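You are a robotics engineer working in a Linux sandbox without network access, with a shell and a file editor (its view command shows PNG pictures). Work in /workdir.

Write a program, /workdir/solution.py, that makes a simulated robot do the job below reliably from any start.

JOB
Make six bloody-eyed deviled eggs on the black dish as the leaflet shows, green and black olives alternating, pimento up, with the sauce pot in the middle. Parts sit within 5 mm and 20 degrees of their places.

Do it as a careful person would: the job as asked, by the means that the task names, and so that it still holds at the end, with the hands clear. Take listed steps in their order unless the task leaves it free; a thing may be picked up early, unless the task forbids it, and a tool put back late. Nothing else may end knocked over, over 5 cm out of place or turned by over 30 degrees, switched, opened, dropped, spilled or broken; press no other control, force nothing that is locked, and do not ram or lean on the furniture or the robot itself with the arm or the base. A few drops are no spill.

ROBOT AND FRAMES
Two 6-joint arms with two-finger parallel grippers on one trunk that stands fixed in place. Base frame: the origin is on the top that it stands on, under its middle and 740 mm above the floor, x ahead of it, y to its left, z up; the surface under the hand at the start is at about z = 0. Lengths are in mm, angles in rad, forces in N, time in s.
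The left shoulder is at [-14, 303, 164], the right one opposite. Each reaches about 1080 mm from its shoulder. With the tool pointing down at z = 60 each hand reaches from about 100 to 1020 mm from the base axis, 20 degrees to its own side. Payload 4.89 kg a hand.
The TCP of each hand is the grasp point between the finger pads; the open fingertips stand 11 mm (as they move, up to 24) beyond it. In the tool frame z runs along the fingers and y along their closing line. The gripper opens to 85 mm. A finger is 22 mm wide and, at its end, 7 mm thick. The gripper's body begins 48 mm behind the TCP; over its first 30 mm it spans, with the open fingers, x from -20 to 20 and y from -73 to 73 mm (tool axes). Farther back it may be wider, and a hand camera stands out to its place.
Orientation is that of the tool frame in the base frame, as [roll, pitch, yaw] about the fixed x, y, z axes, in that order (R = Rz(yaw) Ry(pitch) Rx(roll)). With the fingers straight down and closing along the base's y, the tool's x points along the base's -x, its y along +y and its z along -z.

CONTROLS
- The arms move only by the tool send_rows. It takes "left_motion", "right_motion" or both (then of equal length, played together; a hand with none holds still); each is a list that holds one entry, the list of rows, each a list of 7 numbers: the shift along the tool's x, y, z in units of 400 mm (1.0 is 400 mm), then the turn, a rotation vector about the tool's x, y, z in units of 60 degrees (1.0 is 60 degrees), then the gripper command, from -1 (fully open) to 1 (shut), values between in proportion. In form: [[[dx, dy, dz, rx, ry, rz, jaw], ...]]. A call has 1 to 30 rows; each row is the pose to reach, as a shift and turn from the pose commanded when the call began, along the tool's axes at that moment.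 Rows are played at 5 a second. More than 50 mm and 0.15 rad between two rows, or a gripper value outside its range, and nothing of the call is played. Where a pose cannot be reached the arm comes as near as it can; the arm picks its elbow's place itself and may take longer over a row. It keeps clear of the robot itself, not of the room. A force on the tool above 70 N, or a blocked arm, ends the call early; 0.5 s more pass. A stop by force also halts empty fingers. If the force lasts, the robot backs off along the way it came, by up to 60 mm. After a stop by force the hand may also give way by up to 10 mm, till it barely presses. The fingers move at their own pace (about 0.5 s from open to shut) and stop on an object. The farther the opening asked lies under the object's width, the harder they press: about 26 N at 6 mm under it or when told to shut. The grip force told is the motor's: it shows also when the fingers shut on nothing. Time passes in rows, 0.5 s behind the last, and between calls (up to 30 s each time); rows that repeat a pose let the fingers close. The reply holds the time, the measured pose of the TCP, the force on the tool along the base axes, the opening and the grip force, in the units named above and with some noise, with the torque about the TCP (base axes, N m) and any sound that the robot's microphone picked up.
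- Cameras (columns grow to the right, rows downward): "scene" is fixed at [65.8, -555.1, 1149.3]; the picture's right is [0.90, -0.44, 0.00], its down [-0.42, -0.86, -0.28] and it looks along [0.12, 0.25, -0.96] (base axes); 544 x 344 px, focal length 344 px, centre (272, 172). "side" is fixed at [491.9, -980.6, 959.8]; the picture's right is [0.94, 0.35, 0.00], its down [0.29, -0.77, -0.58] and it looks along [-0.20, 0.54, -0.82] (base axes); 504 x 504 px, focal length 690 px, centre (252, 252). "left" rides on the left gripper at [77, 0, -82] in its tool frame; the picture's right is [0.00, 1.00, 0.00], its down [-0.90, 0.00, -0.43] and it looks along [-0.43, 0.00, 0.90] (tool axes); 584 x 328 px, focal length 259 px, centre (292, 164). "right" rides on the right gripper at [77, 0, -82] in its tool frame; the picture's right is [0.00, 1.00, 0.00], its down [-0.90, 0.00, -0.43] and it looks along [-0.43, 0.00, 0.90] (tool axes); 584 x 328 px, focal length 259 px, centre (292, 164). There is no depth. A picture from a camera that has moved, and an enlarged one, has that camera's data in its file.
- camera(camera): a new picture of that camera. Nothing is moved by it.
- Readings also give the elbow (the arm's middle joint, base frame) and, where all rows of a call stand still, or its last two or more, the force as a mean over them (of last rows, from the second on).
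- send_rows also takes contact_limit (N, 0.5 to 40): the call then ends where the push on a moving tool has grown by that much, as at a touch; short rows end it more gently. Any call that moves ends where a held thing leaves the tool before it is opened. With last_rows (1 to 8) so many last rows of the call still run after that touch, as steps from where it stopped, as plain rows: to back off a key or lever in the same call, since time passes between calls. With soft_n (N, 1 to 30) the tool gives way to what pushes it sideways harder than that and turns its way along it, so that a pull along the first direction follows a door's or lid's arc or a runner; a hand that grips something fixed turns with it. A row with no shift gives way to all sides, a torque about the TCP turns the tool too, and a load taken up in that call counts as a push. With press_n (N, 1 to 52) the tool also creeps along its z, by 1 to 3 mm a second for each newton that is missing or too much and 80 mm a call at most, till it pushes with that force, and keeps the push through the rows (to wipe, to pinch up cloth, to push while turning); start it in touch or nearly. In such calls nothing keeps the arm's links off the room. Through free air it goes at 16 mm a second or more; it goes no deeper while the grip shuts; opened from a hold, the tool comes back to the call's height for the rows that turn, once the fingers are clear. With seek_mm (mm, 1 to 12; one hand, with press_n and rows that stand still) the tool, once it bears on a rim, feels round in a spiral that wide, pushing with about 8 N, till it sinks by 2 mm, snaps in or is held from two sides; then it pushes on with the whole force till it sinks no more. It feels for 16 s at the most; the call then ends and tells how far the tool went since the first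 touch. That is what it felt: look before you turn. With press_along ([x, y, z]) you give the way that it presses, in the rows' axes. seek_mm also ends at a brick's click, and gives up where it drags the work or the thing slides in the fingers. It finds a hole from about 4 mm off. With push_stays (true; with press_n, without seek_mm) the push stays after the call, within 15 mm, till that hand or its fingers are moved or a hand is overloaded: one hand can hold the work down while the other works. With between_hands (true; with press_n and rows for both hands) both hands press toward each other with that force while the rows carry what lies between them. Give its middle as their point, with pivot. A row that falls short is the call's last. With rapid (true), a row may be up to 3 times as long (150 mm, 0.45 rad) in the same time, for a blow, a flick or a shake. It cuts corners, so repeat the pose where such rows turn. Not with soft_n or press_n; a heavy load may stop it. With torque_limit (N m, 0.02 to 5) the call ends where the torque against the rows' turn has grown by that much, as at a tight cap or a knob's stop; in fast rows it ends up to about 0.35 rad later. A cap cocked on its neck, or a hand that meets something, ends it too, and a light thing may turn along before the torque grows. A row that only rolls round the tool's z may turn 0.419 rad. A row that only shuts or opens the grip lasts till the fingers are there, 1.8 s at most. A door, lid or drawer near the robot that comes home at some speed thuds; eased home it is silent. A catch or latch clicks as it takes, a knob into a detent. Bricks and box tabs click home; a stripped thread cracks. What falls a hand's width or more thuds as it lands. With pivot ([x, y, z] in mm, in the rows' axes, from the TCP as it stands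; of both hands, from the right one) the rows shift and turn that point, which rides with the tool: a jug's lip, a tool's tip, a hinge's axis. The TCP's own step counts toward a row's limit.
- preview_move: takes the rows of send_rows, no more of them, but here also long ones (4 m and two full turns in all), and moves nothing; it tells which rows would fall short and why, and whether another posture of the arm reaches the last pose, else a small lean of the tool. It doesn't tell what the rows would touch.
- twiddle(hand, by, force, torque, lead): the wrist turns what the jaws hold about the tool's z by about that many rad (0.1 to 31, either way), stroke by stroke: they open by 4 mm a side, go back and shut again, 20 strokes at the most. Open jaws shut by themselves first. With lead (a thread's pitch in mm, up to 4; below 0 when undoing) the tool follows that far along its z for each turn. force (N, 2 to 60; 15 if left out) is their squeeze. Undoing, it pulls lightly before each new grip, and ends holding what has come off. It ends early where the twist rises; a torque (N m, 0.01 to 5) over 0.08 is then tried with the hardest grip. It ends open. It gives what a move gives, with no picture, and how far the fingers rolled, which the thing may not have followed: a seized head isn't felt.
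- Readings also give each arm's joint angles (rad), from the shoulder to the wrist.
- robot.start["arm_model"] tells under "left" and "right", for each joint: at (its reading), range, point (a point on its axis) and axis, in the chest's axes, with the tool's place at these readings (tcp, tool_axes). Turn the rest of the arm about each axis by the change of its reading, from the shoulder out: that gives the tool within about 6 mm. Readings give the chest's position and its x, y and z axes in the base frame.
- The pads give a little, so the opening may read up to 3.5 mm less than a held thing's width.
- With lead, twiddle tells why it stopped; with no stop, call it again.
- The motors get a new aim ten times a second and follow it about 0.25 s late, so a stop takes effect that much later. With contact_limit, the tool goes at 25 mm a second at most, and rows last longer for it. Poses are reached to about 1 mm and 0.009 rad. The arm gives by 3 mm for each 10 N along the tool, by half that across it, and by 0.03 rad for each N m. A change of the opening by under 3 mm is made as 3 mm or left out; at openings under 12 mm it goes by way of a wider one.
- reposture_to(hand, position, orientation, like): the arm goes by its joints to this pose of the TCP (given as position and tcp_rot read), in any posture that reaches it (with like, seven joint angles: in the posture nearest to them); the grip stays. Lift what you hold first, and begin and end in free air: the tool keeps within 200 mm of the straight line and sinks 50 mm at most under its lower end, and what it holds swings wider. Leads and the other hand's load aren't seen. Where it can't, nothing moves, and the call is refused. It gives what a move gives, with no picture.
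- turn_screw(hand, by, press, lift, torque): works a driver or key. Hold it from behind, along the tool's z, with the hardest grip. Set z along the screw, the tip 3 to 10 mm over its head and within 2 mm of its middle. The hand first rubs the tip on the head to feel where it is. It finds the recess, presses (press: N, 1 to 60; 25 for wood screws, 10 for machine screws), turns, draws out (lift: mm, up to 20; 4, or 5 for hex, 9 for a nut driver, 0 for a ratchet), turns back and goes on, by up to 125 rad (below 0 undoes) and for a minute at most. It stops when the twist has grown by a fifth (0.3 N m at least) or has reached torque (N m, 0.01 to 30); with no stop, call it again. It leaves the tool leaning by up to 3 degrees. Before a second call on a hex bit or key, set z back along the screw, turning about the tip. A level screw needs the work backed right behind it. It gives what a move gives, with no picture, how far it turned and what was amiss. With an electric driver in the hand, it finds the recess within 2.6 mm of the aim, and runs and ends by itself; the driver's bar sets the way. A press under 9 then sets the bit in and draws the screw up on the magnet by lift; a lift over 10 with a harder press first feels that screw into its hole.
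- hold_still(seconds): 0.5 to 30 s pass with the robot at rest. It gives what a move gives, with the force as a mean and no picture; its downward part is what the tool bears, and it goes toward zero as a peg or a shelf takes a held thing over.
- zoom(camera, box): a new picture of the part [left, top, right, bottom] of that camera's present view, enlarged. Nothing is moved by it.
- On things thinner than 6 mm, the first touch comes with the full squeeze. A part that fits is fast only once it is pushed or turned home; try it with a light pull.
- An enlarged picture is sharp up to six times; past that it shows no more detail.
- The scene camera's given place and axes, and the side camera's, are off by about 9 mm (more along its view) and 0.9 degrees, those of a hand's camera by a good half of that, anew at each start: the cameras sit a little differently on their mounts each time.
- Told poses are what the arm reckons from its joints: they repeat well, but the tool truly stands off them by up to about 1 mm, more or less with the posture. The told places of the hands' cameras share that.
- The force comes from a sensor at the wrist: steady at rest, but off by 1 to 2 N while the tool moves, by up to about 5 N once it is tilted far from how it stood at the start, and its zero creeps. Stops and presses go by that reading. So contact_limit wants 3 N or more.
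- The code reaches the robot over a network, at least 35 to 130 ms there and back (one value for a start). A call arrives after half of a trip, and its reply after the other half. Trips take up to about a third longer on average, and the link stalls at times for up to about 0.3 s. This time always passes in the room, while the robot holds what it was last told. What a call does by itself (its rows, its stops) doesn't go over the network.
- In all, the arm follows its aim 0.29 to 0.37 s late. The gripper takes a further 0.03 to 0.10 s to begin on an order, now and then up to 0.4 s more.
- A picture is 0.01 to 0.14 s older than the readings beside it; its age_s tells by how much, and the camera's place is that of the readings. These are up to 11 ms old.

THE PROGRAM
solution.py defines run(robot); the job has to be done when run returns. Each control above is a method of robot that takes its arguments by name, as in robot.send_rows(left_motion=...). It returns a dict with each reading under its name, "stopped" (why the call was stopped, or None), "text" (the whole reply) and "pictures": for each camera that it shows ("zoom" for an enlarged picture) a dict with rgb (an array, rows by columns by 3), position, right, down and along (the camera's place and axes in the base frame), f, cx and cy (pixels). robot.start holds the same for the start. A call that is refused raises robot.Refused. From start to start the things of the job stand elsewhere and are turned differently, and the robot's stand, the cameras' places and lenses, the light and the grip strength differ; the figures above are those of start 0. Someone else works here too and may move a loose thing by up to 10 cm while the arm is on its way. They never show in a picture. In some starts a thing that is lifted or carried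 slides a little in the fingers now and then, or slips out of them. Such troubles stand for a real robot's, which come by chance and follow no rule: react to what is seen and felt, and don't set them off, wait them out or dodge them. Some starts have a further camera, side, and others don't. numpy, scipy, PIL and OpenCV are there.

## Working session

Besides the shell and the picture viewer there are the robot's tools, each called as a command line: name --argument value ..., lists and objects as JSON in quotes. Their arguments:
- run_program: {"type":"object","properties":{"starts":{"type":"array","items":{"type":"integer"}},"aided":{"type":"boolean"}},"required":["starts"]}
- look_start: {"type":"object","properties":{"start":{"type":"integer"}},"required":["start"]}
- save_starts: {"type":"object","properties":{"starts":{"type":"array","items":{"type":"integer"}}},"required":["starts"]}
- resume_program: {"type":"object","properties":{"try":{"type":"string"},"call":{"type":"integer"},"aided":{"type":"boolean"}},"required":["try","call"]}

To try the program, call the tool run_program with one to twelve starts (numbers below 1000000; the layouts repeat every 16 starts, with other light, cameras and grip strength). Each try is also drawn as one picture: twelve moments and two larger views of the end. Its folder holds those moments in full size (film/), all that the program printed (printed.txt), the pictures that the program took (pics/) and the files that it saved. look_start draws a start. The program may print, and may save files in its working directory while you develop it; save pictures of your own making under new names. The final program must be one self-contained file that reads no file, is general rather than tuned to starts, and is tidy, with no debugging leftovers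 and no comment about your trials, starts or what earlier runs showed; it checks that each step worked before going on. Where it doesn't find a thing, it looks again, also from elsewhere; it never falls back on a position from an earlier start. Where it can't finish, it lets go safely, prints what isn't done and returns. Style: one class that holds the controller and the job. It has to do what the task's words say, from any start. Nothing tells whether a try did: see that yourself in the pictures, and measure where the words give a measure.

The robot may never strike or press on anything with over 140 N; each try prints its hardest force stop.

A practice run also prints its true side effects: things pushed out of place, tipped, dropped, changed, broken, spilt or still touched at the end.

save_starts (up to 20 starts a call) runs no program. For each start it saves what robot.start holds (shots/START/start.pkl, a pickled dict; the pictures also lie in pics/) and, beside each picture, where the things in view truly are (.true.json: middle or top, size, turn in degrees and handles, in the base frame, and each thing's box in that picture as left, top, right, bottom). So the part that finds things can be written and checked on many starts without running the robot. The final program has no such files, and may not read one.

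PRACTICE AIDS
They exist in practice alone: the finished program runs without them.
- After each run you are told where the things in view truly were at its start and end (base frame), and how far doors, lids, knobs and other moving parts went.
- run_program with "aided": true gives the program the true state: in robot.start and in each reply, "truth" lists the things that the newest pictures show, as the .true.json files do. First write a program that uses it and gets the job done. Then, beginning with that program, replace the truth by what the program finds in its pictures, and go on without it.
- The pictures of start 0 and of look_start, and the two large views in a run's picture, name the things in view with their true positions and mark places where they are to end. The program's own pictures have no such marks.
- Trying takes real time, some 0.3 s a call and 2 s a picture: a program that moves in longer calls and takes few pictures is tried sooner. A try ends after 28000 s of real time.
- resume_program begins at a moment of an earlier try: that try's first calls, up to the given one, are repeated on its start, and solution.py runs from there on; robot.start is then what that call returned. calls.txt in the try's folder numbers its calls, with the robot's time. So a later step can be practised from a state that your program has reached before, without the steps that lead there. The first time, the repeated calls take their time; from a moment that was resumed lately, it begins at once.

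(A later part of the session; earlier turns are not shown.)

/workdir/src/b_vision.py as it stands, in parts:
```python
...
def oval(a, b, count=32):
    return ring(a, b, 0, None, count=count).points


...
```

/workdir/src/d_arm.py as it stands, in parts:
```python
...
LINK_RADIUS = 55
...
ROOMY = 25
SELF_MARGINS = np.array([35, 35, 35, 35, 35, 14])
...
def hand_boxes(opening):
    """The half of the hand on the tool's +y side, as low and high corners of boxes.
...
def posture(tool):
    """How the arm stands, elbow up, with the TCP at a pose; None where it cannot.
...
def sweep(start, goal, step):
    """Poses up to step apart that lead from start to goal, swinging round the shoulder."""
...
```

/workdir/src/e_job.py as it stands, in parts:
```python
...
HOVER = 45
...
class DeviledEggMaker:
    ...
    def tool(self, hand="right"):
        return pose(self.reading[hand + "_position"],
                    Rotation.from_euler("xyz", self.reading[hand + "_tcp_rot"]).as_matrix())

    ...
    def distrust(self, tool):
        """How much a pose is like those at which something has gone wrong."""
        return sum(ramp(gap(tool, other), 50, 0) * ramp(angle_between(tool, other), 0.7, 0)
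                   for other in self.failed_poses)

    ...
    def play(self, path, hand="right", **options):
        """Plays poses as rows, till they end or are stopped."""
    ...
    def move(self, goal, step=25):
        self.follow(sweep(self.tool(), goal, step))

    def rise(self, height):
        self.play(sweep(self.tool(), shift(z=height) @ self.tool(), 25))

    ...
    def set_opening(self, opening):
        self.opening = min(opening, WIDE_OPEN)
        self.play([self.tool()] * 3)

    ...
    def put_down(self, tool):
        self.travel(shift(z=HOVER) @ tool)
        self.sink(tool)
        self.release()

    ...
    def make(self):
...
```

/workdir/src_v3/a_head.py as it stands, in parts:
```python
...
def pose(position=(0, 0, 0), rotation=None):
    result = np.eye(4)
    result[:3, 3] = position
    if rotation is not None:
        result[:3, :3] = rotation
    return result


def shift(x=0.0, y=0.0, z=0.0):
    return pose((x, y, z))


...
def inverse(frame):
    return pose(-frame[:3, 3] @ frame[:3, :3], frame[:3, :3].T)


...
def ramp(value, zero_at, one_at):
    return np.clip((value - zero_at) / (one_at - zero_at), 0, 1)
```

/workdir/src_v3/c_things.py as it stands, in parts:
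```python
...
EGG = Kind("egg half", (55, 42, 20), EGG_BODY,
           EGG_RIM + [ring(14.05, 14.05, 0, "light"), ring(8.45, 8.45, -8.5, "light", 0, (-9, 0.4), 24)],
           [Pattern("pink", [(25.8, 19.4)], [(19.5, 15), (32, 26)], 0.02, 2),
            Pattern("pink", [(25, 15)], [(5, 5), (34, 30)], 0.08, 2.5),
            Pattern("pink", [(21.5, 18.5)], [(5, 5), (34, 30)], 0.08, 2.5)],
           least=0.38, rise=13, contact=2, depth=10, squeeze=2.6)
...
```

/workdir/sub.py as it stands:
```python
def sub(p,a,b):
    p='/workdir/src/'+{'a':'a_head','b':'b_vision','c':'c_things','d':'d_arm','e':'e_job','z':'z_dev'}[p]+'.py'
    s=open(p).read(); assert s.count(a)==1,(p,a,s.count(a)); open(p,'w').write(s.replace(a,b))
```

```bash
cd /workdir && sed -n 310,420p src/e_job.py; cat src/c_things.py; cat src/z_dev.py; cat src/y_tip.py; cat sub.py build.sh show.sh
```

```text
                    start = max(spots, key=lambda entry: entry[0])[1]
                    found, agreed = fit([view], kind.outlines, start, (5, 5, 3, 1e-3, 1e-3, 1e-3))
                    if agreed > 0.5:
                        sightings.append((view, number, project(view, found[:3, 3])))
            if len(sightings) < 25:
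                raise RuntimeError("too little is seen to calibrate the camera")
            self.mount, miss = solve_mount(sightings, [frame[:3, 3] for _, frame in things])
            for view in close + views:
                mount_view(view, self.mount)
        if miss > 0.6:
            raise RuntimeError("the camera's calibration is unsure")
        return close

    def is_taken(self, kind, frame):
        """Whether a part at a pose would be a known one again, or would stick in another."""
        for part in self.parts():
            x, y, z = carry(inverse(part.pose), middle_of(kind, frame))
            length, width, height = part.kind.size
            margin = 0.6 * kind.size[2]
            top = height if part.kind is kind else 0
            if np.hypot(x / (length + margin), y / (width + margin)) < 0.5 and -height - 5 < z < top:
                return True
        return False

    def candidates(self, views, kind, patterns, middle, reach):
        """The free places where one of the patterns shows, plainest first: [(contrast, pose)]."""
        height, found = kind.size[2], []
        for pattern in patterns:
            for _, frame in sight(views, pattern, height + 3, middle, reach):
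                levels = [contrast(view, pattern, frame) for view in views]
                level = np.median([value for value in levels if value is not None] or [0])
                on_dish = self.dish is not None and gap(frame, self.dish) < DISH_RADIUS
                frame[2, 3] = np.clip(frame[2, 3], height + 7 * on_dish, height + (42 if on_dish else 9))
                if level > 0.8 * pattern.least and not self.is_taken(kind, frame):
                    found.append((level, frame))
        found.sort(key=lambda entry: -entry[0])
        return [entry for k, entry in enumerate(found)
                if all(gap(entry[1], other) > 0.5 * height for _, other in found[:k])][:14]

    def identify(self, views, kind, plain, middle, reach):
        """Measures the candidates for a kind, all or the plain ones; likeliest first: [(agreement, pose)]."""
        ranked = []
        for level, frame in self.candidates(views, kind, kind.patterns[:1 if plain else None], middle, reach):
            frame, agreed = measure(nearest(views, frame[:3, 3], 5), kind, frame, 0 if plain else 0.8)
            agreed -= 0.15 * any(gap(frame, other) < 15 for other in self.mirages)
            if not (plain and has_fallen(frame)):
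                ranked.append((agreed + 0.7 * plain * level, agreed, frame))
        return [entry[1:] for entry in sorted(ranked, key=lambda entry: -entry[0])]

    def discover(self, views, middle, reach, anchor=None):
        """Adds the missing parts that the pictures show. anchor: where to go on if they prove false."""
        for kind, plain in itertools.product(KINDS, (True, False)):
            if not self.missing(kind):
                continue
            for agreed, frame in self.identify(views, kind, plain, middle, reach):
                if agreed > kind.least and self.missing(kind) and not self.is_taken(kind, frame):
                    part = SimpleNamespace(kind=kind, colour=colour_of(views, kind, frame), pose=frame,
                                           anchor=frame if anchor is None else anchor)
                    self.loose.append(part)
                    self.note(part)

    def dish_outlines(self):
        """What is to be seen of the dish and the egg halves in it."""
        outlines = DISH_RIM + ([] if self.steps[-1][0].part else DISH_MIDDLE)
        for place in self.steps[0]:
            outlines = outlines + (moved(EGG_RIM, place.part.seat) if place.part
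                                   else moved(WELL, place.below.frame))
        return outlines

    def set_dish(self, frame):
        self.dish = levelled(frame)
        for place in self.places:
            if place.part:
                place.part.pose = self.dish @ place.part.seat

    def find_dish(self, views, middle, reach):
        """Finds the dish in pictures, then measures it from close by."""
        outlines, slack = self.dish_outlines(), (8, 8, 1, 1e-3, 1e-3, 0.1)
        former = 0 if self.dish is None else heading(self.dish)
        for _, frame in sight(views, DISH_PATTERN, DISH_TOP, middle, reach)[:3]:
            frame = shift(*frame[:2, 3], DISH_TOP)
            frame, _ = fit(nearest(views, frame[:3, 3], 5), DISH_RIM, frame, slack, (16, 12, 8, 5, 3, 2))
            close = singly(self.look_round(frame[:3, 3], 270))
            frame, _ = fit(close, DISH_RIM, frame, slack, (8, 5, 3, 2))
            turned = [pose(frame[:3, 3]) @ turn(z=former + yaw) for yaw in np.radians(np.arange(-30, 30, 2))]
            frame = max(turned, key=lambda frame: agreement(trace_all(close, outlines[2:], frame, 2)))
            frame, agreed = fit(close, outlines, frame, slack)
            if agreed > 0.5:
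                return self.set_dish(frame)
        raise RuntimeError("the dish is not to be seen")

    def track_dish(self, views):
        """Measures the dish anew; if it is not where it was, looks for it and gives False."""
        frame, agreed = fit(views, self.dish_outlines(), self.dish, (3, 3, 0.1, 1e-3, 1e-3, 0.05))
        if agreed > 0.4:
            self.set_dish(frame)
        else:
            self.find_dish(singly(self.look_round(self.dish[:3, 3], 380)), self.dish[:2, 3], 200)
        return agreed > 0.4

    def take_stock(self):
        """Finds the dish, the loose parts and the obstacles all over the table."""
        pairs = self.survey()
        views = singly(pairs)
        if self.dish is None:
            views = views + self.calibrate(views)
        self.find_dish(views, TABLE_MIDDLE, TABLE_RADIUS)
        self.discover(views, TABLE_MIDDLE, TABLE_RADIUS)
        self.cloud = self.cloud[:0]
        self.map_obstacles(pairs, TABLE_MIDDLE, TABLE_RADIUS + 150)



# ---------------------------------------------------------------------------- the things

def solid(profile, stretch=1.0):
    """Points on a body whose profile is given as pairs of radius and depth below its top."""
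    return np.vstack([oval(stretch * r, r) - depth * UP for r, depth in profile])


EGG_BODY = solid([(6, 0), (15, 0), (21, 0), (20, 8), (12.6, 20)], 55 / 42)
YOLK_BODY = solid([(6, 0.1), (12.6, 0.2), (14.1, 3.5), (14.2, 8), (12, 14.5), (10.3, 18), (6.8, 21.5)])
OLIVE_BODY = solid([(4, 0), (8.5, 0.1), (8.75, 3), (8.4, 7), (7.3, 11), (5.4, 13.7)])
POT_BODY = solid([(7, 0), (16, 0), (22.8, 0), (21, 12), (19.1, 24), (17.2, 36)])
EGG_RIM = [ring(24.6, 18.25, 0, "red", 1), ring(27, 20.5, 0, "red", -1, (-9, 0.1))]

# size: length, width and height. patterns: how it shows upright, then how it shows otherwise.
# least: the agreement that tells it from chance.
# rise: how far its top stands over that of what it sits in. The pads bear on it at contact below its
# top, their lowest corner reaches depth below it, and they shut by squeeze more than its width.
Kind = namedtuple("Kind", "name size body outlines patterns least rise contact depth squeeze")

EGG = Kind("egg half", (55, 42, 20), EGG_BODY,
           EGG_RIM + [ring(14.05, 14.05, 0, "light"), ring(8.45, 8.45, -8.5, "light", 0, (-9, 0.4), 24)],
           [Pattern("pink", [(25.8, 19.4)], [(19.5, 15), (32, 26)], 0.02, 2),
            Pattern("pink", [(25, 15)], [(5, 5), (34, 30)], 0.08, 2.5),
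            Pattern("pink", [(21.5, 18.5)], [(5, 5), (34, 30)], 0.08, 2.5)],
           least=0.38, rise=13, contact=2, depth=10, squeeze=2.6)
YOLK = Kind("yolk", (29, 29, 22), YOLK_BODY,
            [ring(13, 13, 0, "light", count=24), ring(10.35, 10.35, 0, "light"),
             ring(8.1, 8.1, -4.5, "light", 0, (-9, 0.2)), Outline(YOLK_BODY, None, "yellow", -1, 1)],
            [Pattern("amber", [(4, 4), (10.5, 10.5)], [(20, 20)], 0.15, 2),
             Pattern("amber", [(3, 3), (8, 8)], [(20, 20)], 0.12, 2)],
            least=0.38, rise=14, contact=4, depth=12, squeeze=2.4)
OLIVE = Kind("olive", (18, 18, 14), OLIVE_BODY,
             [ring(4.12, 4.12, 0, "ruddy", -1), Outline(OLIVE_BODY, None, "bright", 0, -8)],
             [Pattern("pink", [(1.5, 1.5)], [(7, 7), (11, 11)], 0.1, 1.2),
              Pattern("dark", [(2, 2), (5, 5)], [(13, 13)], 0.15, 1.5),
              Pattern("yellow", [(2, 2), (5, 5)], [(13, 13)], 0.15, 1.5)],
             least=0.68, rise=9, contact=2, depth=7.5, squeeze=1.8)
POT = Kind("sauce pot", (46, 46, 36), POT_BODY,
           [ring(23, 23, 0, "light"), ring(19.9, 19.9, 0, "light", 1),
            ring(19.6, 19.6, -6.2, "red", -1, (-9, -0.05)), Outline(POT_BODY, None, "light", 0, 1)],
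           [Pattern("crimson", [(6, 6), (14, 14)], [(27, 27)], 0.12, 2.5),
            Pattern("light", [(5, 5), (13, 13)], [(33, 33)], 0.06, 2.5)],
           least=0.38, rise=29, contact=2, depth=18, squeeze=6)
KINDS = (EGG, YOLK, OLIVE, POT)

DISH_RADIUS, DISH_TOP = 110, 15
DISH_PATTERN = Pattern("dark", [(103, 103)], [(117, 117)], 0.05, 3)
DISH_RIM = [ring(108.6, 108.6, 0, "light", 0, (-9, 0), 96), ring(109, 109, -12, "light", 0, (0.1, 9), 96)]
DISH_MIDDLE = [ring(21.4, 21.4, 0, "light")]
WELL = [ring(25.2, 19.3, 0, "light", count=32), ring(16.5, 12.6, -7, "light", 0, (-9, 0.7), 24)]
WELLS = [turn(z=k * np.pi / 3) @ shift(68) for k in range(6)]


def middle_of(kind, frame):
    return carry(frame, -kind.size[2] / 2 * UP)


def nearest(views, point, count):
    """The pictures that show a point largest."""
    showing = [view for view in views if visible(view, [point])[0]]
    return sorted(showing, key=lambda view: np.linalg.norm(view.camera[:3, 3] - point) / view.f)[:count]


def measure(views, kind, guess, enough):
    """The pose of a part near guess and the agreement there; it is level unless clearly not.

    Ever less likely ways to lie are tried till one agrees well enough.
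    """
    spin, half = 0.5 if kind is EGG else 0.01, shift(z=kind.size[2] / 2)
    flat, free = (6, 6, 6, 1e-3, 1e-3, spin), (6, 6, 6, 0.3, 0.3, spin)
    middle = pose(middle_of(kind, guess)) @ turn(z=heading(guess))
    attempt = functools.partial(best_fit, views, kind.outlines)
    starts = [pose(step) @ middle @ half for step in np.vstack([np.zeros(3), oval(3, 3, 6)])]
    level = attempt(starts, flat, enough)
    askew = attempt([guess, level[0]], free, enough)
    if level[1] <= enough:
        tips = np.vstack([oval(tip, tip, 8) for tip in ((0.4, 0.75) if kind is EGG else (0.4, 0.85, 1.33))])
        askew = attempt([middle @ turn(*tip) @ half for tip in tips], free, enough, askew)
        askew = attempt([askew[0] @ turn(*tip / 2) for tip in tips[:8:2]], free, enough, askew)
        over = attempt([middle @ turn(y=np.pi) @ half], flat, enough)
        askew = over if over[1] > askew[1] + 0.15 else askew
    level = attempt([levelled(askew[0])], flat, askew[1], level)
    return level if level[1] > askew[1] - 0.07 * (1 + has_fallen(askew[0])) else askew


def colour_of(views, kind, frame):
    """Tells green olives from black ones by their flesh; the other kinds come in one colour."""
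    if kind is not OLIVE:
        return ""
    flesh, tints = middle_of(kind, frame) + 6 * UP + oval(6.3, 6.3), []
    for view in nearest(views, frame[:3, 3], 8):
        _, green, blue = np.exp(sample(view.logs, project(view, flesh)) / LOG_SCALE).T
        tints.append(np.median((green - blue) / np.sqrt(green + blue)))
    return "green" if np.median(tints or [0]) > 3.2 else "black"


# ---- development logging (not part of the final program)
import sys as _sys, time as _time, pickle as _pickle, traceback as _tb
np.set_printoptions(precision=2, suppress=True, linewidth=220)
_LOG = open("log.txt", "w"); _PICS = []; _PF = open("pics.pkl", "wb"); _ME = []
def _log(*a): print("[%5.1f]" % (_ME[0].reading["time"] if _ME else 0), *a, file=_LOG, flush=True)
def _p(T): return "(%.1f %.1f %.1f | yaw %.0f tilt %.1f)" % (*T[:3, 3], np.degrees(heading(T)), np.degrees(slant(T)))
def _t(T): return "(%.1f %.1f %.1f | yaw %.0f tilt %.0f)" % (*T[:3, 3], np.degrees(np.arctan2(-T[0, 1], T[1, 1])), 180 - np.degrees(slant(T)))
def _truth(kind, T):
    L = [t for t in (_ME[0].truth or []) if kind.name.split()[-1] in t["name"]]
    if not L: return ""
    c = carry(T, [0, 0, -kind.size[2] / 2]); t = min(L, key=lambda t: np.linalg.norm(c - t["centre"]))
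    d = c - t["centre"]
    return "  TRUE err %s yaw %s tilt %s %s" % (np.round(d, 1), t["yaw"], t["tilt"], t["name"][:5]) if np.linalg.norm(d) < 25 else "  TRUE ?"
def _wrap(name, after=None, before=None):
    inner = getattr(DeviledEggMaker, name, None)
    if inner is None: return
    def outer(self, *a, **k):
        if before: before(self, *a, **k)
        r = inner(self, *a, **k)
        if after: after(self, r, *a, **k)
        return r
    setattr(DeviledEggMaker, name, outer)
_fit, _FITS = fit, []
def fit(*a, **k):
    r = _fit(*a, **k); _FITS.append(r); del _FITS[:-30]; return r
_measure = measure
def measure(*a, **k):
    r = _measure(*a, **k); _FITS.append(r); return r
_solve = solve_mount
def solve_mount(s, p):
    r = _solve(s, p); _log("mount", len(s), untwist(r[0]) * [1, 1, 1, 57.3, 57.3, 57.3], "miss %.2f" % r[1]); return r
_make_view = make_view
def make_view(picture, tool, hidden):
    if _ME:
        _PICS.append(0); _pickle.dump(dict(picture, tool=tool, hidden=hidden, time=_ME[0].reading["time"], mount=_ME[0].mount, by=[f.name for f in _tb.extract_stack() if f.name not in ("outer", "picture", "make_view", "stereo_pair", "look_round")][-2:]), _PF); _PF.flush()
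    return _make_view(picture, tool, hidden)
def print(*a, _print=print, **k):
    if "file" not in k:
        if not str(a[0]).startswith("Not done"): _log("!!", *a, "pic", len(_PICS), [f.name for f in _tb.extract_tb(_sys.exc_info()[2]) if f.name != "outer"], _t(_ME[0].tool()) if _sys.exc_info()[2] else "")
    if "file" in k: _print(*a, **k)
def _after_play(s, r, path, *a, **k):
    s.truth = s.reading.get("truth") or s.truth
    if s.reading["stopped"] and not k: _log("  stopped:", s.reading["stopped"], _t(s.tool()))
    for line in s.reading["text"].splitlines():
        if any(w in line for w in ("sound", "heard", "thud", "click", "slid", "out of reach")): _log("  text:", line)
_wrap("play", _after_play)
def _parts(s, *a, **k):
    for p in s.loose: _log("   loose", p.kind.name, p.colour, _p(p.pose), _truth(p.kind, p.pose))
_wrap("take_stock", lambda s, r, *a, **k: (_parts(s), _log("cloud", len(s.cloud), "wall", s.wall, "cpu %.0f" % _time.process_time())))
_wrap("search", lambda s, r, *a, **k: _log("searched", _t(a[0]), "missing", [s.missing(k) for k in (EGG, YOLK, OLIVE, POT)], "last", [(p.kind.name, p.colour, _p(p.pose)) for p in s.loose[-1:]], "pic", len(_PICS)))
_wrap("find_dish", lambda s, r, *a, **k: _log("dish", _p(s.dish), "%.2f" % _FITS[-1][1], [(t["centre"], t["yaw"]) for t in s.truth or [] if "dish" in t["name"]]))
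_wrap("examine", lambda s, r, p: _log("examine", p.kind.name, p.colour, _p(_FITS[-1][0]), "%.2f" % _FITS[-1][1], _truth(p.kind, p.pose), "pic", len(_PICS)))
_wrap("lose_sight", None, lambda s, p, *a: _log("  lose_sight", _p(_FITS[-1][0]), "%.2f" % _FITS[-1][1], _truth(p.kind, p.pose), "pic", len(_PICS)))
_wrap("lose_hold", None, lambda s: _log("  lose_hold", _t(s.tool()), s.reading["stopped"], s.reading["right_opening"], s.reading["right_grasp_force"]))
_wrap("pick", None, lambda s, p, g, *a: _log("  grip", _t(p.pose @ g.tool), "w %.1f cost %.2f" % (g.width, g.cost), np.degrees(g.family[0]).round(), g.family[1]))
_wrap("lower", lambda s, r, *a, **k: _log("  lower short %.1f" % r, "STOP" if s.reading["stopped"] else "", _t(s.tool()), s.reading["right_opening"], s.reading["right_grasp_force"]) if s.reading["stopped"] or s.held else None)
_wrap("set_opening", lambda s, r, o: _log("    jaw %.1f" % o, s.reading["right_opening"], s.reading["right_grasp_force"]) if 0.7 < s.reading["right_grasp_force"] <= 2.9 else None)
_wrap("squeeze", lambda s, r, *a, **k: _log("  squeeze %.1f" % s.opening, s.reading["right_opening"], s.reading["right_grasp_force"], "last fit %.2f" % _FITS[-1][1]))
def _before_hold(s): s._h = s.held.hold.copy()
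_wrap("check_hold", lambda s, r: _log("  hold %.2f" % _FITS[-1][1], untwist(pose(rotation=s._h[:3, :3]) @ inverse(s._h) @ inverse(s.tool()) @ _FITS[-1][0] @ pose(rotation=s._h[:3, :3].T)) * [1, 1, 1, 57.3, 57.3, 57.3], _truth(s.held.kind, s.tool() @ s.held.hold), "pic", len(_PICS)), _before_hold)
_wrap("check_seat", lambda s, r, pl: _log("  seat", r is not None and _p(r), ["%.2f" % f[1] for f in _FITS[-2:]], "dish", _p(s.dish)))
_wrap("confirm", lambda s, r, pl, p: _log("  DONE %.2f" % _FITS[-1][1], _p(inverse(pl.frame) @ p.seat), _truth(p.kind, p.pose), "pic", len(_PICS)))
_bf = best_fit
def best_fit(*a, **k):
    r = _bf(*a, **k); _FITS.append(r); return r
_wrap("inspect", lambda s, r: _log("INSPECTED", ["%.2f" % a for a in _MEAS[-7:]], "pic", len(_PICS)))
_MEAS = []
_m2 = measure
def measure(*a, **k):
    r = _m2(*a, **k); _MEAS.append(r[1]); return r
def run(robot):
    job = DeviledEggMaker(robot); job.truth = robot.start.get("truth"); _ME.append(job)
    try: job.make()
    except Exception: _tb.print_exc(file=_LOG); _LOG.flush(); raise
    finally:
        _sys.stdout.write("placed %d setbacks %d\n" % (sum(bool(p.part) for p in job.places), open("log.txt").read().count("!!")))
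        import resource; _log("END cpu %.0f" % _time.process_time(), "rss", resource.getrusage(0).ru_maxrss // 1024)
        _pickle.dump(dict(cloud=job.cloud, dish=job.dish), open("data.pkl", "wb"))


_COUNT = {}
_pick = DeviledEggMaker.pick
def _pick2(self, part, grip, views):
    _pick(self, part, grip, views)
    if has_fallen(part.pose): return
    n = _COUNT[part.kind.name] = _COUNT.get(part.kind.name, 0) + 1
    if n not in {"yolk": (2, 6), "olive": (1, 3, 6), "sauce pot": (1, 2), "egg half": ()}[part.kind.name]: return
    tool = self.tool(); c = (tool @ part.hold)[:3, 3]; obstacles = self.obstacles()
    for angle, up, yaw, sign in itertools.product((1.35, 1.15), (0, 20), (0, 0.8, -0.8, 1.6, -1.6, 2.4, -2.4), (1, -1)):
        goal = pose(c + up * UP) @ turn(z=yaw) @ turn(*(sign * angle * tool[:3, 1])) @ pose(-c) @ tool
        if clearance(goal, self.boxes(), obstacles, self.wall) > 12 and posture(shift(z=60) @ goal) and self.route(goal):
            self.travel(goal)
            self.held = None
            self.set_opening(grip.width + 11)
            self.held = part
            _log("SABOTAGE", part.kind.name, angle, up)
            self.lose_hold()
DeviledEggMaker.pick = _pick2
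_wrap("stand_up", lambda s, r: _log("STOOD", _p(s.loose[-1].pose), "pic", len(_PICS)))
def sub(p,a,b):
    p='/workdir/src/'+{'a':'a_head','b':'b_vision','c':'c_things','d':'d_arm','e':'e_job','z':'z_dev'}[p]+'.py'
    s=open(p).read(); assert s.count(a)==1,(p,a,s.count(a)); open(p,'w').write(s.replace(a,b))
#!/bin/bash
cd /workdir
cat src/[a-e]_*.py > solution.py
[ "$1" = final ] || cat src/z_dev.py >> solution.py
[ -f "src/y_$1.py" ] && cat "src/y_$1.py" >> solution.py
python -m py_compile solution.py && wc -l solution.py
#!/bin/bash
# show.sh run: the lines round troubles
grep -E "${2:-!!|SABOT|STOOD|searched|lose_sight|tilt [5-9][0-9]\.|tilt 1[0-9][0-9]\.[0-9]\) [01]|INSPECTED|END|Trace|Error|STOP}" runs/$1/log.txt | sed "s/'make', //; s/Setback: //; s/\.0\b//g; s/| yaw/y/g" | cut -c1-${3:-170}
```

```bash
cd /workdir && cat src/b_vision.py
```

```text
# ---------------------------------------------------------------------------- pictures

LOG_SCALE = 8192

# The channels in which things show, from the logarithms of red / green, of green / blue and of light.
CHANNELS = {
    "red": lambda red, yellow, light: red,
    "yellow": lambda red, yellow, light: yellow,
    "light": lambda red, yellow, light: light,
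    "bright": lambda red, yellow, light: np.exp(light / 2) / 5,
    "ruddy": lambda red, yellow, light: np.expm1(red) * np.exp(light + (yellow - red) / 3) / 100,
    "pink": lambda red, yellow, light: np.clip(red, -0.05, 0.6),
    "crimson": lambda red, yellow, light: np.clip(red - 0.6 * yellow, -0.1, 0.5),
    "amber": lambda red, yellow, light: np.clip(
        yellow + np.minimum(red, 0.1) - 2 * np.maximum(red - 0.25, 0), 0.2, 1),
    "dark": lambda red, yellow, light: 2 * np.clip(red, -0.2, 0) - light,
}


def make_view(picture, tool, hidden):
    """A hand camera's picture. hidden: convex bodies in the tool frame that block the sight."""
    told = pose(picture["position"], np.c_[picture["right"], picture["down"], picture["along"]])
    smooth = cv2.GaussianBlur(np.asarray(picture["rgb"], np.float32), (0, 0), 0.6)
    return SimpleNamespace(
        logs=(LOG_SCALE * np.log(smooth + 10)).astype(np.uint16), told=told, camera=told, tool=tool,
        hidden=hidden, free=None, f=picture["f"], size=smooth.shape[1::-1],
        centre=np.array([picture["cx"], picture["cy"]]) - 0.5)


def mount_view(view, mount):
    """Corrects the camera's place by its mounting error and marks the pixels that see the room."""
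    view.camera = view.told @ mount
    view.free = np.full(view.size[::-1], 255, np.uint8)
    for body in view.hidden:
        outline = np.round(project(view, carry(view.tool, body))).astype(np.int32)
        cv2.fillConvexPoly(view.free, cv2.convexHull(outline), 0)
    return view


def lens(view):
    return np.array([[view.f, 0, view.centre[0]], [0, view.f, view.centre[1]], [0, 0, 1]])


def project(view, points):
    local = carry(inverse(view.camera), points)
    return local[..., :2] / np.maximum(local[..., 2:], 1) * view.f + view.centre


def sample(image, pixels, border=cv2.BORDER_REPLICATE):
    flat = np.clip(pixels, -9999, 9999).astype(np.float32).reshape(len(pixels), -1, 2)
    values = cv2.remap(image, flat, None, cv2.INTER_LINEAR, borderMode=border)
    return values.reshape(pixels.shape[:-1] + image.shape[2:])


def in_channel(logs, channel):
    red, green, blue = np.moveaxis(logs.astype(np.float32) / LOG_SCALE, -1, 0)
    return CHANNELS[channel](red - green, green - blue, (red + green + blue) / 3)


def tone(view, channel, points):
    """A channel's values where the picture shows points."""
    return in_channel(sample(view.logs, project(view, points)), channel)


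def visible(view, points):
    return sample(view.free, project(view, points), cv2.BORDER_CONSTANT) == 255


# An outline is an edge of a thing: its points, its outward normals, the colour channel that shows
# it, the sign of the step outwards (0: either), and the slopes of the line of sight towards the
# normal between which it can be seen. Without normals it is the silhouette of a convex body, and its
# limit is the height down to which it stands free when upright.
Outline = namedtuple("Outline", "points normals channel sign limits")


def ring(a, b, z, channel, sign=0, slopes=(-9, 9), count=48):
    angles = np.linspace(0, 2 * np.pi, count, endpoint=False)
    cos, sin = np.cos(angles), np.sin(angles)
    return Outline(np.c_[a * cos, b * sin, np.full(count, z)],
                   unit(np.c_[b * cos, a * sin, np.zeros(count)]), channel, sign, slopes)


def moved(outlines, frame):
    return [line._replace(points=carry(frame, line.points), normals=line.normals @ frame[:3, :3].T)
            for line in outlines]


LEAST_STEP = {"light": 0.05, "bright": 0.05, "red": 0.08, "yellow": 0.1, "ruddy": 0.1}


def silhouette(view, body, frame):
    """Evenly spaced points round a convex body as a view shows it, and the edge's way at each."""
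    pixels = project(view, carry(frame, body)).astype(np.float32)
    loop = cv2.convexHull(pixels, clockwise=True, returnPoints=False).ravel()
    loop = np.r_[loop, loop[0]]
    arc = np.r_[0, np.cumsum(np.linalg.norm(np.diff(pixels[loop], axis=0), axis=1))]
    points = np.column_stack([np.interp(np.arange(64) * arc[-1] / 64, arc, axis) for axis in body[loop].T])
    return points, unit(np.roll(points, -1, axis=0) - np.roll(points, 1, axis=0) + 1e-9)


def facing(view, line, frame):
    """The points of an outline that a view has on an edge, and the edge's way at each of them."""
    if line.normals is not None:
        points, along = line.points, np.cross(UP, line.normals)
        back = carry(inverse(frame), view.camera[:3, 3]) - points
        slope = np.sum(back * line.normals, axis=1) / np.maximum(back[:, 2], 1e-6)
        seen = unit(back)[:, 2] > (0.5 if has_fallen(frame) else 0.15)
        seen &= (slope > line.limits[0]) & (slope < line.limits[1])
    else:
        points, along = silhouette(view, line.points, frame)
        seen = has_fallen(frame) | (points[:, 2] > line.limits)
    seen &= visible(view, carry(frame, points))
    return points[seen], along[seen] @ frame[:3, :3].T


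def trace(view, line, frame, reach):
    """Seeks the picture's edge near each point of an outline that is in sight.

    Gives for each point: itself, the way across the edge, how far that way the edge lies, whether
    there is one, and the size of a pixel there.
    """
    own, along = facing(view, line, frame)
    if not len(own):
        return np.zeros((0, 9))
    points = carry(frame, own)
    back = view.camera[:3, 3] - points
    across = unit(np.cross(along, back))
    pixel = max(np.mean(-back @ view.camera[:3, 2]) / view.f, 0.15)
    reach = max(reach, 1.5 * pixel)
    steps = np.arange(-int(reach / pixel) - 4, int(reach / pixel) + 5) * pixel
    comb = (points[:, None, None] + steps[:, None, None] * across[:, None, None]
            + np.array([-1.5, 0, 1.5])[:, None] * pixel * along[:, None, None])
    profile = tone(view, line.channel, comb).mean(axis=2)
    step = 3.5 * ndimage.gaussian_filter1d(profile, 1.1, axis=1, order=1, mode="nearest")
    step = line.sign * step if line.sign else np.abs(step)
    before, here, after = step[:, 2:-4], step[:, 3:-3], step[:, 4:-2]
    peak = (here >= before) & (here > after) & (here > LEAST_STEP[line.channel])
    merit = peak * np.sqrt(np.abs(here)) * np.exp(-(steps[3:-3] / reach) ** 2)
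    best = np.arange(len(merit)), merit.argmax(axis=1)
    bend = np.maximum(2 * here[best] - before[best] - after[best], 1e-6)
    offset = steps[3:-3][best[1]] + pixel * np.clip((after - before)[best] / (2 * bend), -1, 1)
    return np.c_[own, across, offset, peak[best], np.full(len(offset), pixel)]


def agreement(edges):
    """The share of traced points whose edge lies where the outline says."""
    if len(edges) < 12:
        return 0.0
    return np.mean((edges[:, 7] > 0) & (np.abs(edges[:, 6]) < 0.35 + 0.6 * edges[:, 8]))


def trace_all(views, outlines, frame, reach):
    edges = [trace(view, line, frame, reach) for view in views for line in outlines]
    return np.vstack(edges or [np.zeros((0, 9))])


def fit(views, outlines, start, slack, reaches=(4, 3, 2, 1.2, 1)):
    """Moves a thing from start till its outlines lie on the pictures' edges.

    slack: how far it may plausibly be off along and about its own axes.
    Gives the pose and the agreement there, which is nil if the fit has run away or nothing can lie so.
    """
    frame, stiffness = start, np.diag(1 / np.square(slack))
    for reach in reaches:
        edges = trace_all(views, outlines, frame, reach)
        edges = edges[edges[:, 7] > 0]
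        points, across = edges[:, :3], edges[:, 3:6]
        goal = np.sum(carry(frame, points) * across, axis=1) + edges[:, 6]
        for tolerance in (reach, 0.6 * reach, 0.35 * reach, 0.25 * reach):
            error = goal - np.sum(carry(frame, points) * across, axis=1)
            local = across @ frame[:3, :3]
            slopes = np.c_[local, np.cross(points, local)]
            weights = 2 / (1 + (error / np.maximum(tolerance, edges[:, 8])) ** 2) ** 2
            strain = untwist(inverse(frame) @ start)
            frame = frame @ twist(np.linalg.solve(
                slopes.T * weights @ slopes + stiffness,
                slopes.T @ (weights * error) + stiffness @ strain))
    if 1.7 < slant(frame) < 3.1 or np.linalg.norm((frame - start)[:3, 3]) > 6 + 2 * slack[0]:
        return start, 0.0
    return frame, agreement(trace_all(views, outlines, frame, 1.5))


def best_fit(views, outlines, starts, slack, enough, best=(None, -1)):
    """The best of the fits from several starts; it ends early at one that agrees well enough."""
    for start in starts:
        if best[1] > enough:
            break
        best = max(best, fit(views, outlines, start, slack, (6, 4, 3, 2, 1.2, 1)), key=lambda found: found[1])
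    return best


# A pattern is a thing's colour seen from above: the channel, the half axes of ovals on which it is
# high and of those on which it is low, the least contrast between them, and the cell of the search.
Pattern = namedtuple("Pattern", "channel high low least cell")


@functools.lru_cache(maxsize=None)
def oval(a, b, count=32):
    return ring(a, b, 0, None, count=count).points


def contrast(view, pattern, frame):
    """How well a pattern shows at a pose; None where most of it is out of sight."""
    levels = []
    for size in pattern.high + pattern.low:
        points = carry(frame, oval(*size))
        seen = visible(view, points)
        if seen.mean() < 0.55:
            return None
        values = tone(view, pattern.channel, points[seen])
        levels.append(np.percentile(values, 30 if size in pattern.high else 70))
    return min(levels[:len(pattern.high)]) - max(levels[len(pattern.high):])


def plan_view(view, channel, corner, shape, cell):
    """A channel laid out on a level grid that begins at corner, and which of its cells are seen."""
    grid = np.c_[(0, cell, 0), (cell, 0, 0), corner - view.camera[:3, 3]]
    warp = functools.partial(cv2.warpPerspective, M=lens(view) @ view.camera[:3, :3].T @ grid,
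                             dsize=shape[::-1], flags=cv2.INTER_LINEAR | cv2.WARP_INVERSE_MAP)
    return warp(in_channel(view.logs, channel)), warp(view.free) == 255


def spot(view, pattern, z, middle, reach):
    """The places within reach of middle where one picture shows a pattern: [(contrast, pose)]."""
    half = int(max(max(pattern.low)) / pattern.cell) + 2
    margin = reach + half * pattern.cell
    under = view.camera[:2, 3] + 0.5 * view.camera[:2, 2] * view.camera[2, 3]
    low = np.maximum(np.subtract(middle, margin), under - 1.4 * view.camera[2, 3])
    high = np.minimum(np.add(middle, margin), under + 1.4 * view.camera[2, 3])
    if np.any(high - low < 2 * half * pattern.cell):
        return []
    shape = tuple(((high - low) / pattern.cell).astype(int).tolist())
    image, seen = plan_view(view, pattern.channel, np.r_[low, z], shape, pattern.cell)
    if not seen.any():
        return []
    image[~seen] = np.median(image[seen])

    def response(yaw):
        kernel = np.zeros((2 * half + 1, 2 * half + 1), np.float32)
        for sizes, sign in ((pattern.high, 1), (pattern.low, -1)):
            for size in sizes:
                cells = np.round(carry(turn(z=yaw), oval(*size, 96))[:, :2] / pattern.cell)
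                np.add.at(kernel, tuple(cells.astype(int).T + half), sign / 96 / len(sizes))
        return cv2.filter2D(image, -1, kernel, borderType=cv2.BORDER_REPLICATE)

    is_round = all(a == b for a, b in pattern.high)
    yaws = np.arange(1 if is_round else 8) * np.pi / 8
    scores = np.array([response(yaw) for yaw in yaws])
    score = cv2.GaussianBlur(scores.max(axis=0), (0, 0), 0.8)
    peaks = score == cv2.dilate(score, np.ones((half, half), np.uint8))
    found = []
    for i, j in zip(*np.nonzero(peaks & (score > pattern.least))):
        frame = shift(*(low + pattern.cell * np.array([i, j])), z) @ turn(z=yaws[scores[:, i, j].argmax()])
        if np.linalg.norm(frame[:2, 3] - middle) < reach:
            found.append((contrast(view, pattern, frame) or 0, frame))
    return [(value, frame) for value, frame in found if value > pattern.least]


def sight(views, pattern, z, middle, reach):
    """The things that show a pattern in two or more pictures, best first: [(weight, pose)].

    Their height comes from where the lines of sight meet.
    """
    spots = [(value, k, frame) for k, view in enumerate(views)
             for value, frame in spot(view, pattern, z, middle, reach)]
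    spots.sort(key=lambda entry: -entry[0])
    things = []
    while spots:
        first = spots[0][2]
        near = [gap(frame, first) < 10 + 2 * pattern.cell for _, _, frame in spots]
        group = {k: (value, frame) for (value, k, frame), close in zip(spots[::-1], near[::-1]) if close}
        spots = [entry for entry, close in zip(spots, near) if not close]
        if len(group) < 2:
            continue
        normal, goal = 1e-3 * np.outer(UP, UP), 1e-3 * z * UP
        for k, (_, frame) in group.items():
            ray = unit(frame[:3, 3] - views[k].camera[:3, 3])
            normal = normal + np.eye(3) - np.outer(ray, ray)
            goal = goal + frame[:3, 3] - ray * (ray @ frame[:3, 3])
        things.append((sum(value for value, _ in group.values()),
                       pose(np.linalg.solve(normal, goal), first[:3, :3])))
    return sorted(things, key=lambda thing: -thing[0])


def singly(pairs):
    return [view for pair in pairs for view in pair]


def stereo_points(first, second):
    """The points that two pictures agree on; the second is taken to the right of the first."""
    baseline = second.camera[:3, 3] - first.camera[:3, 3]
    right = unit(baseline)
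    down = unit(np.cross(first.camera[:3, 2], right))
    common = pose(first.camera[:3, 3], np.c_[right, down, np.cross(right, down)])
    size, most = first.size, 112
    images, free, slopes = [], [], []
    for view in (first, second):
        warp = lens(first) @ common[:3, :3].T @ view.camera[:3, :3] @ np.linalg.inv(lens(view))
        image = cv2.convertScaleAbs(np.exp(view.logs.astype(np.float32) / LOG_SCALE) - 10)
        image = cv2.warpPerspective(image, warp, size, borderMode=cv2.BORDER_REPLICATE)
        images.append(cv2.copyMakeBorder(image, 0, 0, most, 0, cv2.BORDER_CONSTANT))
        free.append(cv2.warpPerspective(cv2.erode(view.free, np.ones((9, 9))), warp, size))
        grey = np.log(cv2.cvtColor(image, cv2.COLOR_RGB2GRAY).astype(np.float32) + 20)
        slopes.append(cv2.Sobel(grey, -1, 1, 0) / 8)
    matcher = cv2.StereoSGBM_create(0, most, 5, P1=600, P2=4000, disp12MaxDiff=1, uniquenessRatio=12,
                                    speckleWindowSize=60, speckleRange=1, mode=cv2.STEREO_SGBM_MODE_HH4)
    disparity = matcher.compute(*images)[:, most:] / 16
    v, u = np.indices(disparity.shape)
    partner = np.dstack([u - disparity, v])
    here, there = slopes[0], sample(slopes[1], partner)
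    both, own, other = (cv2.blur(product, (7, 7)) for product in (here * there, here ** 2, there ** 2))
    good = (disparity > 8) & (np.abs(here) > 0.02) & (both > 0.8 * np.sqrt(np.abs(own * other)))
    good &= (free[0] == 255) & (sample(free[1], partner) == 255) & (partner[..., 0] > 4)
    rays = np.c_[u[good], v[good], np.ones(good.sum())] @ np.linalg.inv(lens(first)).T
    return carry(common, rays * (first.f * np.linalg.norm(baseline) / disparity[good])[:, None])


def standing_points(pair):
    """The points of a stereo pair that surely lie above the table and the flat things on it."""
    points = stereo_points(*pair)
    first, second = (view.camera[:3, 3] for view in pair)
    blur = np.sum((points - first) ** 2, axis=1) / (pair[0].f * np.linalg.norm(second - first))
    points = points[(points[:, 2] > 13 + 0.5 * blur) & (points[:, 2] < 400)]
    return points[cKDTree(points).query_ball_point(points, 6, return_length=True) >= 4]


def columns(clouds):
    """Points that fill the room under what two of the clouds, or a wide patch of one, show."""
    trees = [cKDTree(cloud) for cloud in clouds]
    kept = [np.zeros((0, 3))]
    for cloud in filter(len, clouds):
        witnesses = sum(np.isfinite(tree.query(cloud, distance_upper_bound=8)[0]) for tree in trees)
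        cells = tuple(((cloud - cloud.min(axis=0)) // 12).astype(int).T)
        filled = np.zeros(np.max(cells, axis=1) + 1, bool)
        filled[cells] = True
        patches = ndimage.label(filled, np.ones((3, 3, 3)))[0]
        wide = np.bincount(patches.ravel())[patches[cells]] > 40
        kept.append(cloud[(witnesses > 1) | wide & (cloud[:, 2] > 45)])
    tops = {}
    for x, y, z in sorted(np.vstack(kept).tolist(), key=lambda point: point[2]):
        cell = 5 if z < 60 else 10
        tops[round(x / cell) * cell, round(y / cell) * cell] = z
    return np.reshape([(x, y, z) for (x, y), top in tops.items()
                       for z in np.arange(top, 0, -12 - top / 20)], (-1, 3))


def solve_mount(sightings, places):
    """The camera's mounting error that lets the lines of sight to each thing meet.

    sightings: (view, the thing's number, its pixel). Gives the mount and the typical miss in mm.
    """
    def misses(unknown):
        mount, points = twist(unknown[:6]), unknown[6:].reshape(-1, 3)
        result = []
        for view, number, pixel in sightings:
            local = carry(inverse(view.told @ mount), points[number])
            result.append(local[:2] - local[2] * (pixel - view.centre) / view.f)
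        return np.concatenate(result)

    start = np.r_[np.zeros(6), np.ravel(places)]
    spread = np.r_[5, 5, 5, 0.01, 0.01, 0.01, np.full(len(start) - 6, 20)]
    best = least_squares(lambda unknown: np.r_[misses(unknown) / 0.25, (unknown - start) / spread],
                         start, x_scale=spread, loss="cauchy", f_scale=2, max_nfev=40).x
    return twist(best[:6]), np.median(np.abs(misses(best)))
```

```bash
cd /workdir && cp -r src src_v4 && cat > ed1.py <<'EOF'
from sub import sub
# (a) round things keep their spin
sub('c', '''def nearest(views, point, count):''', '''def spin_slack(kind, angle):
    """The slack of a fit about a part's own axis; nothing tells how a round one is turned."""
    return angle if kind is EGG else 1e-3


def nearest(views, point, count):''')
sub('c', "spin, half = 0.5 if kind is EGG else 0.01, shift(z=kind.size[2] / 2)", "spin, half = spin_slack(kind, 0.5), shift(z=kind.size[2] / 2)")
sub('e', "slack=(2, 2, 2, 1e-3, 1e-3, 0.1), reaches=(2, 1.2, 1))", "slack=(2, 2, 2, 1e-3, 1e-3, spin_slack(kind, 0.1)), reaches=(2, 1.2, 1))")
sub('e', '''        frame, outlines, slack = tool @ part.hold, part.kind.outlines, (0.6, 0.6, 2, 0.1, 0.1, 0.1)
''', '''        frame, outlines = tool @ part.hold, part.kind.outlines
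        slack = (0.6, 0.6, 2, 0.1, 0.1, spin_slack(part.kind, 0.1))
''')
# (b), (c)
sub('d', '''def clearance(tool, boxes, obstacles, wall, working=False):''', '''def spare(tool):
    arm = posture(tool)
    return arm.spare if arm else 0


def clearance(tool, boxes, obstacles, wall, working=False):''')
sub('d', '''    spare = min(from_hand.min(), from_links.min() - LINK_RADIUS - SELF_MARGINS[0])
    return SimpleNamespace(swing=swing, roll=roll, spare=spare, spine=spine) if spare > 0 else None''',
'''    margin = min(from_hand.min(), from_links.min() - LINK_RADIUS - SELF_MARGINS[0])
    return SimpleNamespace(swing=swing, roll=roll, spare=margin, spine=spine) if margin > 0 else None''')
sub('d', '''    """The least distance, up to ROOMY, from hand and arm to the obstacles, the table and the wall.

    A working hand may come close to whatever lies under its fingertips.
''', '''    """The least distance, up to ROOMY, from hand and arm to the obstacles, the table and the wall.

    It is small, too, where the arm is near to itself. A working hand may come close to whatever lies
    under its fingertips.
''')
sub('d', "room = min(ROOMY, wall - high[0], (ROOMY if working else 1) * low[2], bulk - 11)", "room = min(ROOMY, 5 * arm.spare, wall - high[0], (ROOMY if working else 1) * low[2], bulk - 11)")
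sub('e', '''        arm = posture(tool)
        if arm is None or posture(shift(z=HOVER + 5) @ tool) is None:
            return np.inf
        room = clearance(tool, hand_boxes(opening), obstacles, self.wall, working=True)
        if room < 2.5:
            return np.inf
        return (0.12 * abs(arm.roll + 0.4) + 2 * ramp(room, 12, 2) ** 2 + 0.5 * ramp(arm.spare, 6, 0)
                + 3 * self.distrust(tool))
''', '''        arm = posture(tool)
        leeway = arm and min(arm.spare, spare(shift(z=HOVER + 5) @ tool))
        if not leeway:
            return np.inf
        room = clearance(tool, hand_boxes(opening), obstacles, self.wall, working=True)
        if room < 2.5:
            return np.inf
        return (0.12 * abs(arm.roll + 0.4) + 2 * ramp(room, 12, 2) ** 2 + 2 * ramp(leeway, 8, 0) ** 2
                + 3 * self.distrust(tool))
''')
# (d)
sub('e', '''    def rise(self, height):
        self.play(sweep(self.tool(), shift(z=height) @ self.tool(), 25))
''', '''    def rise(self, height, step=25):
        """Lifts the hand, stepping aside if the arm would come too near to itself."""
        top = shift(z=height) @ self.tool()
        for aside in (0, 8, 18, 35):
            goal = max((pose(side) @ top for side in oval(aside, aside, 8)), key=spare)
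            self.play(sweep(self.tool(), goal, step) + [goal])
            if self.tool()[2, 3] > top[2, 3] - 4 and spare(self.tool()):
                return
''')
sub('e', "        self.move(shift(z=HOVER) @ self.tool(), 15)\n", "        self.rise(HOVER, 15)\n")
sub('e', '''        """Puts back what the hand holds, lifts it, and looks for what has gone astray."""
        if self.held:
            self.put_down(self.held.pose @ inverse(self.held.hold))
        elif self.tool()[2, 3] < 75:
            self.set_opening(self.opening + 8)
            self.rise(60)
''', '''        """Lifts the hand, puts back what it holds, and looks for what has gone astray."""
        low = self.tool()[2, 3] < 75
        if low and not self.held:
            self.set_opening(self.opening + 8)
        self.rise(60 if low else 15)
        if self.held:
            self.put_down(self.held.pose @ inverse(self.held.hold))
''')
EOF
PYTHONPATH=. python ed1.py && ./build.sh final && python lint.py; ./show.sh 028_start163 | head -8; ls
```

```text
1522 solution.py
undefined set()
[444.1] !! the hand did not arrive (None) pic 115 ['fill', 'pick', 'move', 'follow', 'fail_at'] (252.3 -397.8 51.5 y 118 tilt 18)
[445] !! the hand did not arrive (None) pic 115 ['recover', 'put_down', 'travel', 'follow', 'fail_at'] (252.3 -397.8 51.4 y 118 tilt 18)
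[446] !! the hand did not arrive (None) pic 115 ['recover', 'put_down', 'travel', 'follow', 'fail_at'] (252.3 -397.8 51.4 y 118 tilt 18)
[446.9] !! the hand did not arrive (None) pic 115 ['recover', 'put_down', 'travel', 'follow', 'fail_at'] (252.3 -397.8 51.4 y 118 tilt 18)
[447.8] !! the hand did not arrive (None) pic 115 ['recover', 'put_down', 'travel', 'follow', 'fail_at'] (252.3 -397.8 51.4 y 118 tilt 18)
[448.7] !! the hand did not arrive (None) pic 115 ['recover', 'put_down', 'travel', 'follow', 'fail_at'] (252.3 -397.8 51.4 y 118 tilt 18)
[449.6] !! the hand did not arrive (None) pic 115 ['recover', 'put_down', 'travel', 'follow', 'fail_at'] (252.3 -397.8 51.4 y 118 tilt 18)
[450.6] !! the hand did not arrive (None) pic 115 ['recover', 'put_down', 'travel', 'follow', 'fail_at'] (252.3 -397.8 51.4 y 118 tilt 18)
__pycache__
build.sh
cals.pkl
dev.py
ed1.py
explore_base.py
kin.py
lib.py
lint.py
log.txt
old_collect.py
pics
runs
sheet.py
shots
show.sh
solution.py
src
src_v1
src_v2
src_v3
src_v4
start0
sub.py
t1.py
t2.py
t3.py
t_a.py
t_b.py
t_c.py
t_cal.py
t_col.py
t_d.py
t_disc.py
t_e.py
t_fing.py
t_geo.py
t_h2.py
t_h3.py
t_h4.py
t_hold.py
t_model.py
t_p.py
t_pot.py
t_q.py
t_reg.py
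t_self.py
t_self2.py
t_self3.py
t_self4.py
t_self5.py
t_self6.py
t_sift.py
t_spot.py
t_stereo.py
t_tilt.py
t_tint.py
t_tr.py
t_tr2.py
t_tr3.py
t_v.py
t_wall.py
view
```

```bash
cd /workdir && cat > ed1.py <<'EOF'
from sub import sub
sub('e', "for side in oval(aside, aside, 8)), key=spare)", "for side in aside * oval(1, 1, 8)), key=spare)")
sub('e', '''    def make(self):
        for setbacks''', '''    def make(self):
        troubles = (RuntimeError, ValueError, cv2.error, self.robot.Refused)
        for setbacks''')
sub('e', "except (RuntimeError, self.robot.Refused) as trouble:", "except troubles as trouble:")
sub('e', "with contextlib.suppress(RuntimeError, self.robot.Refused):", "with contextlib.suppress(*troubles):")
EOF
PYTHONPATH=. python ed1.py && ./build.sh final && python lint.py && ./build.sh
```

```text
1523 solution.py
undefined set()
1603 solution.py
```

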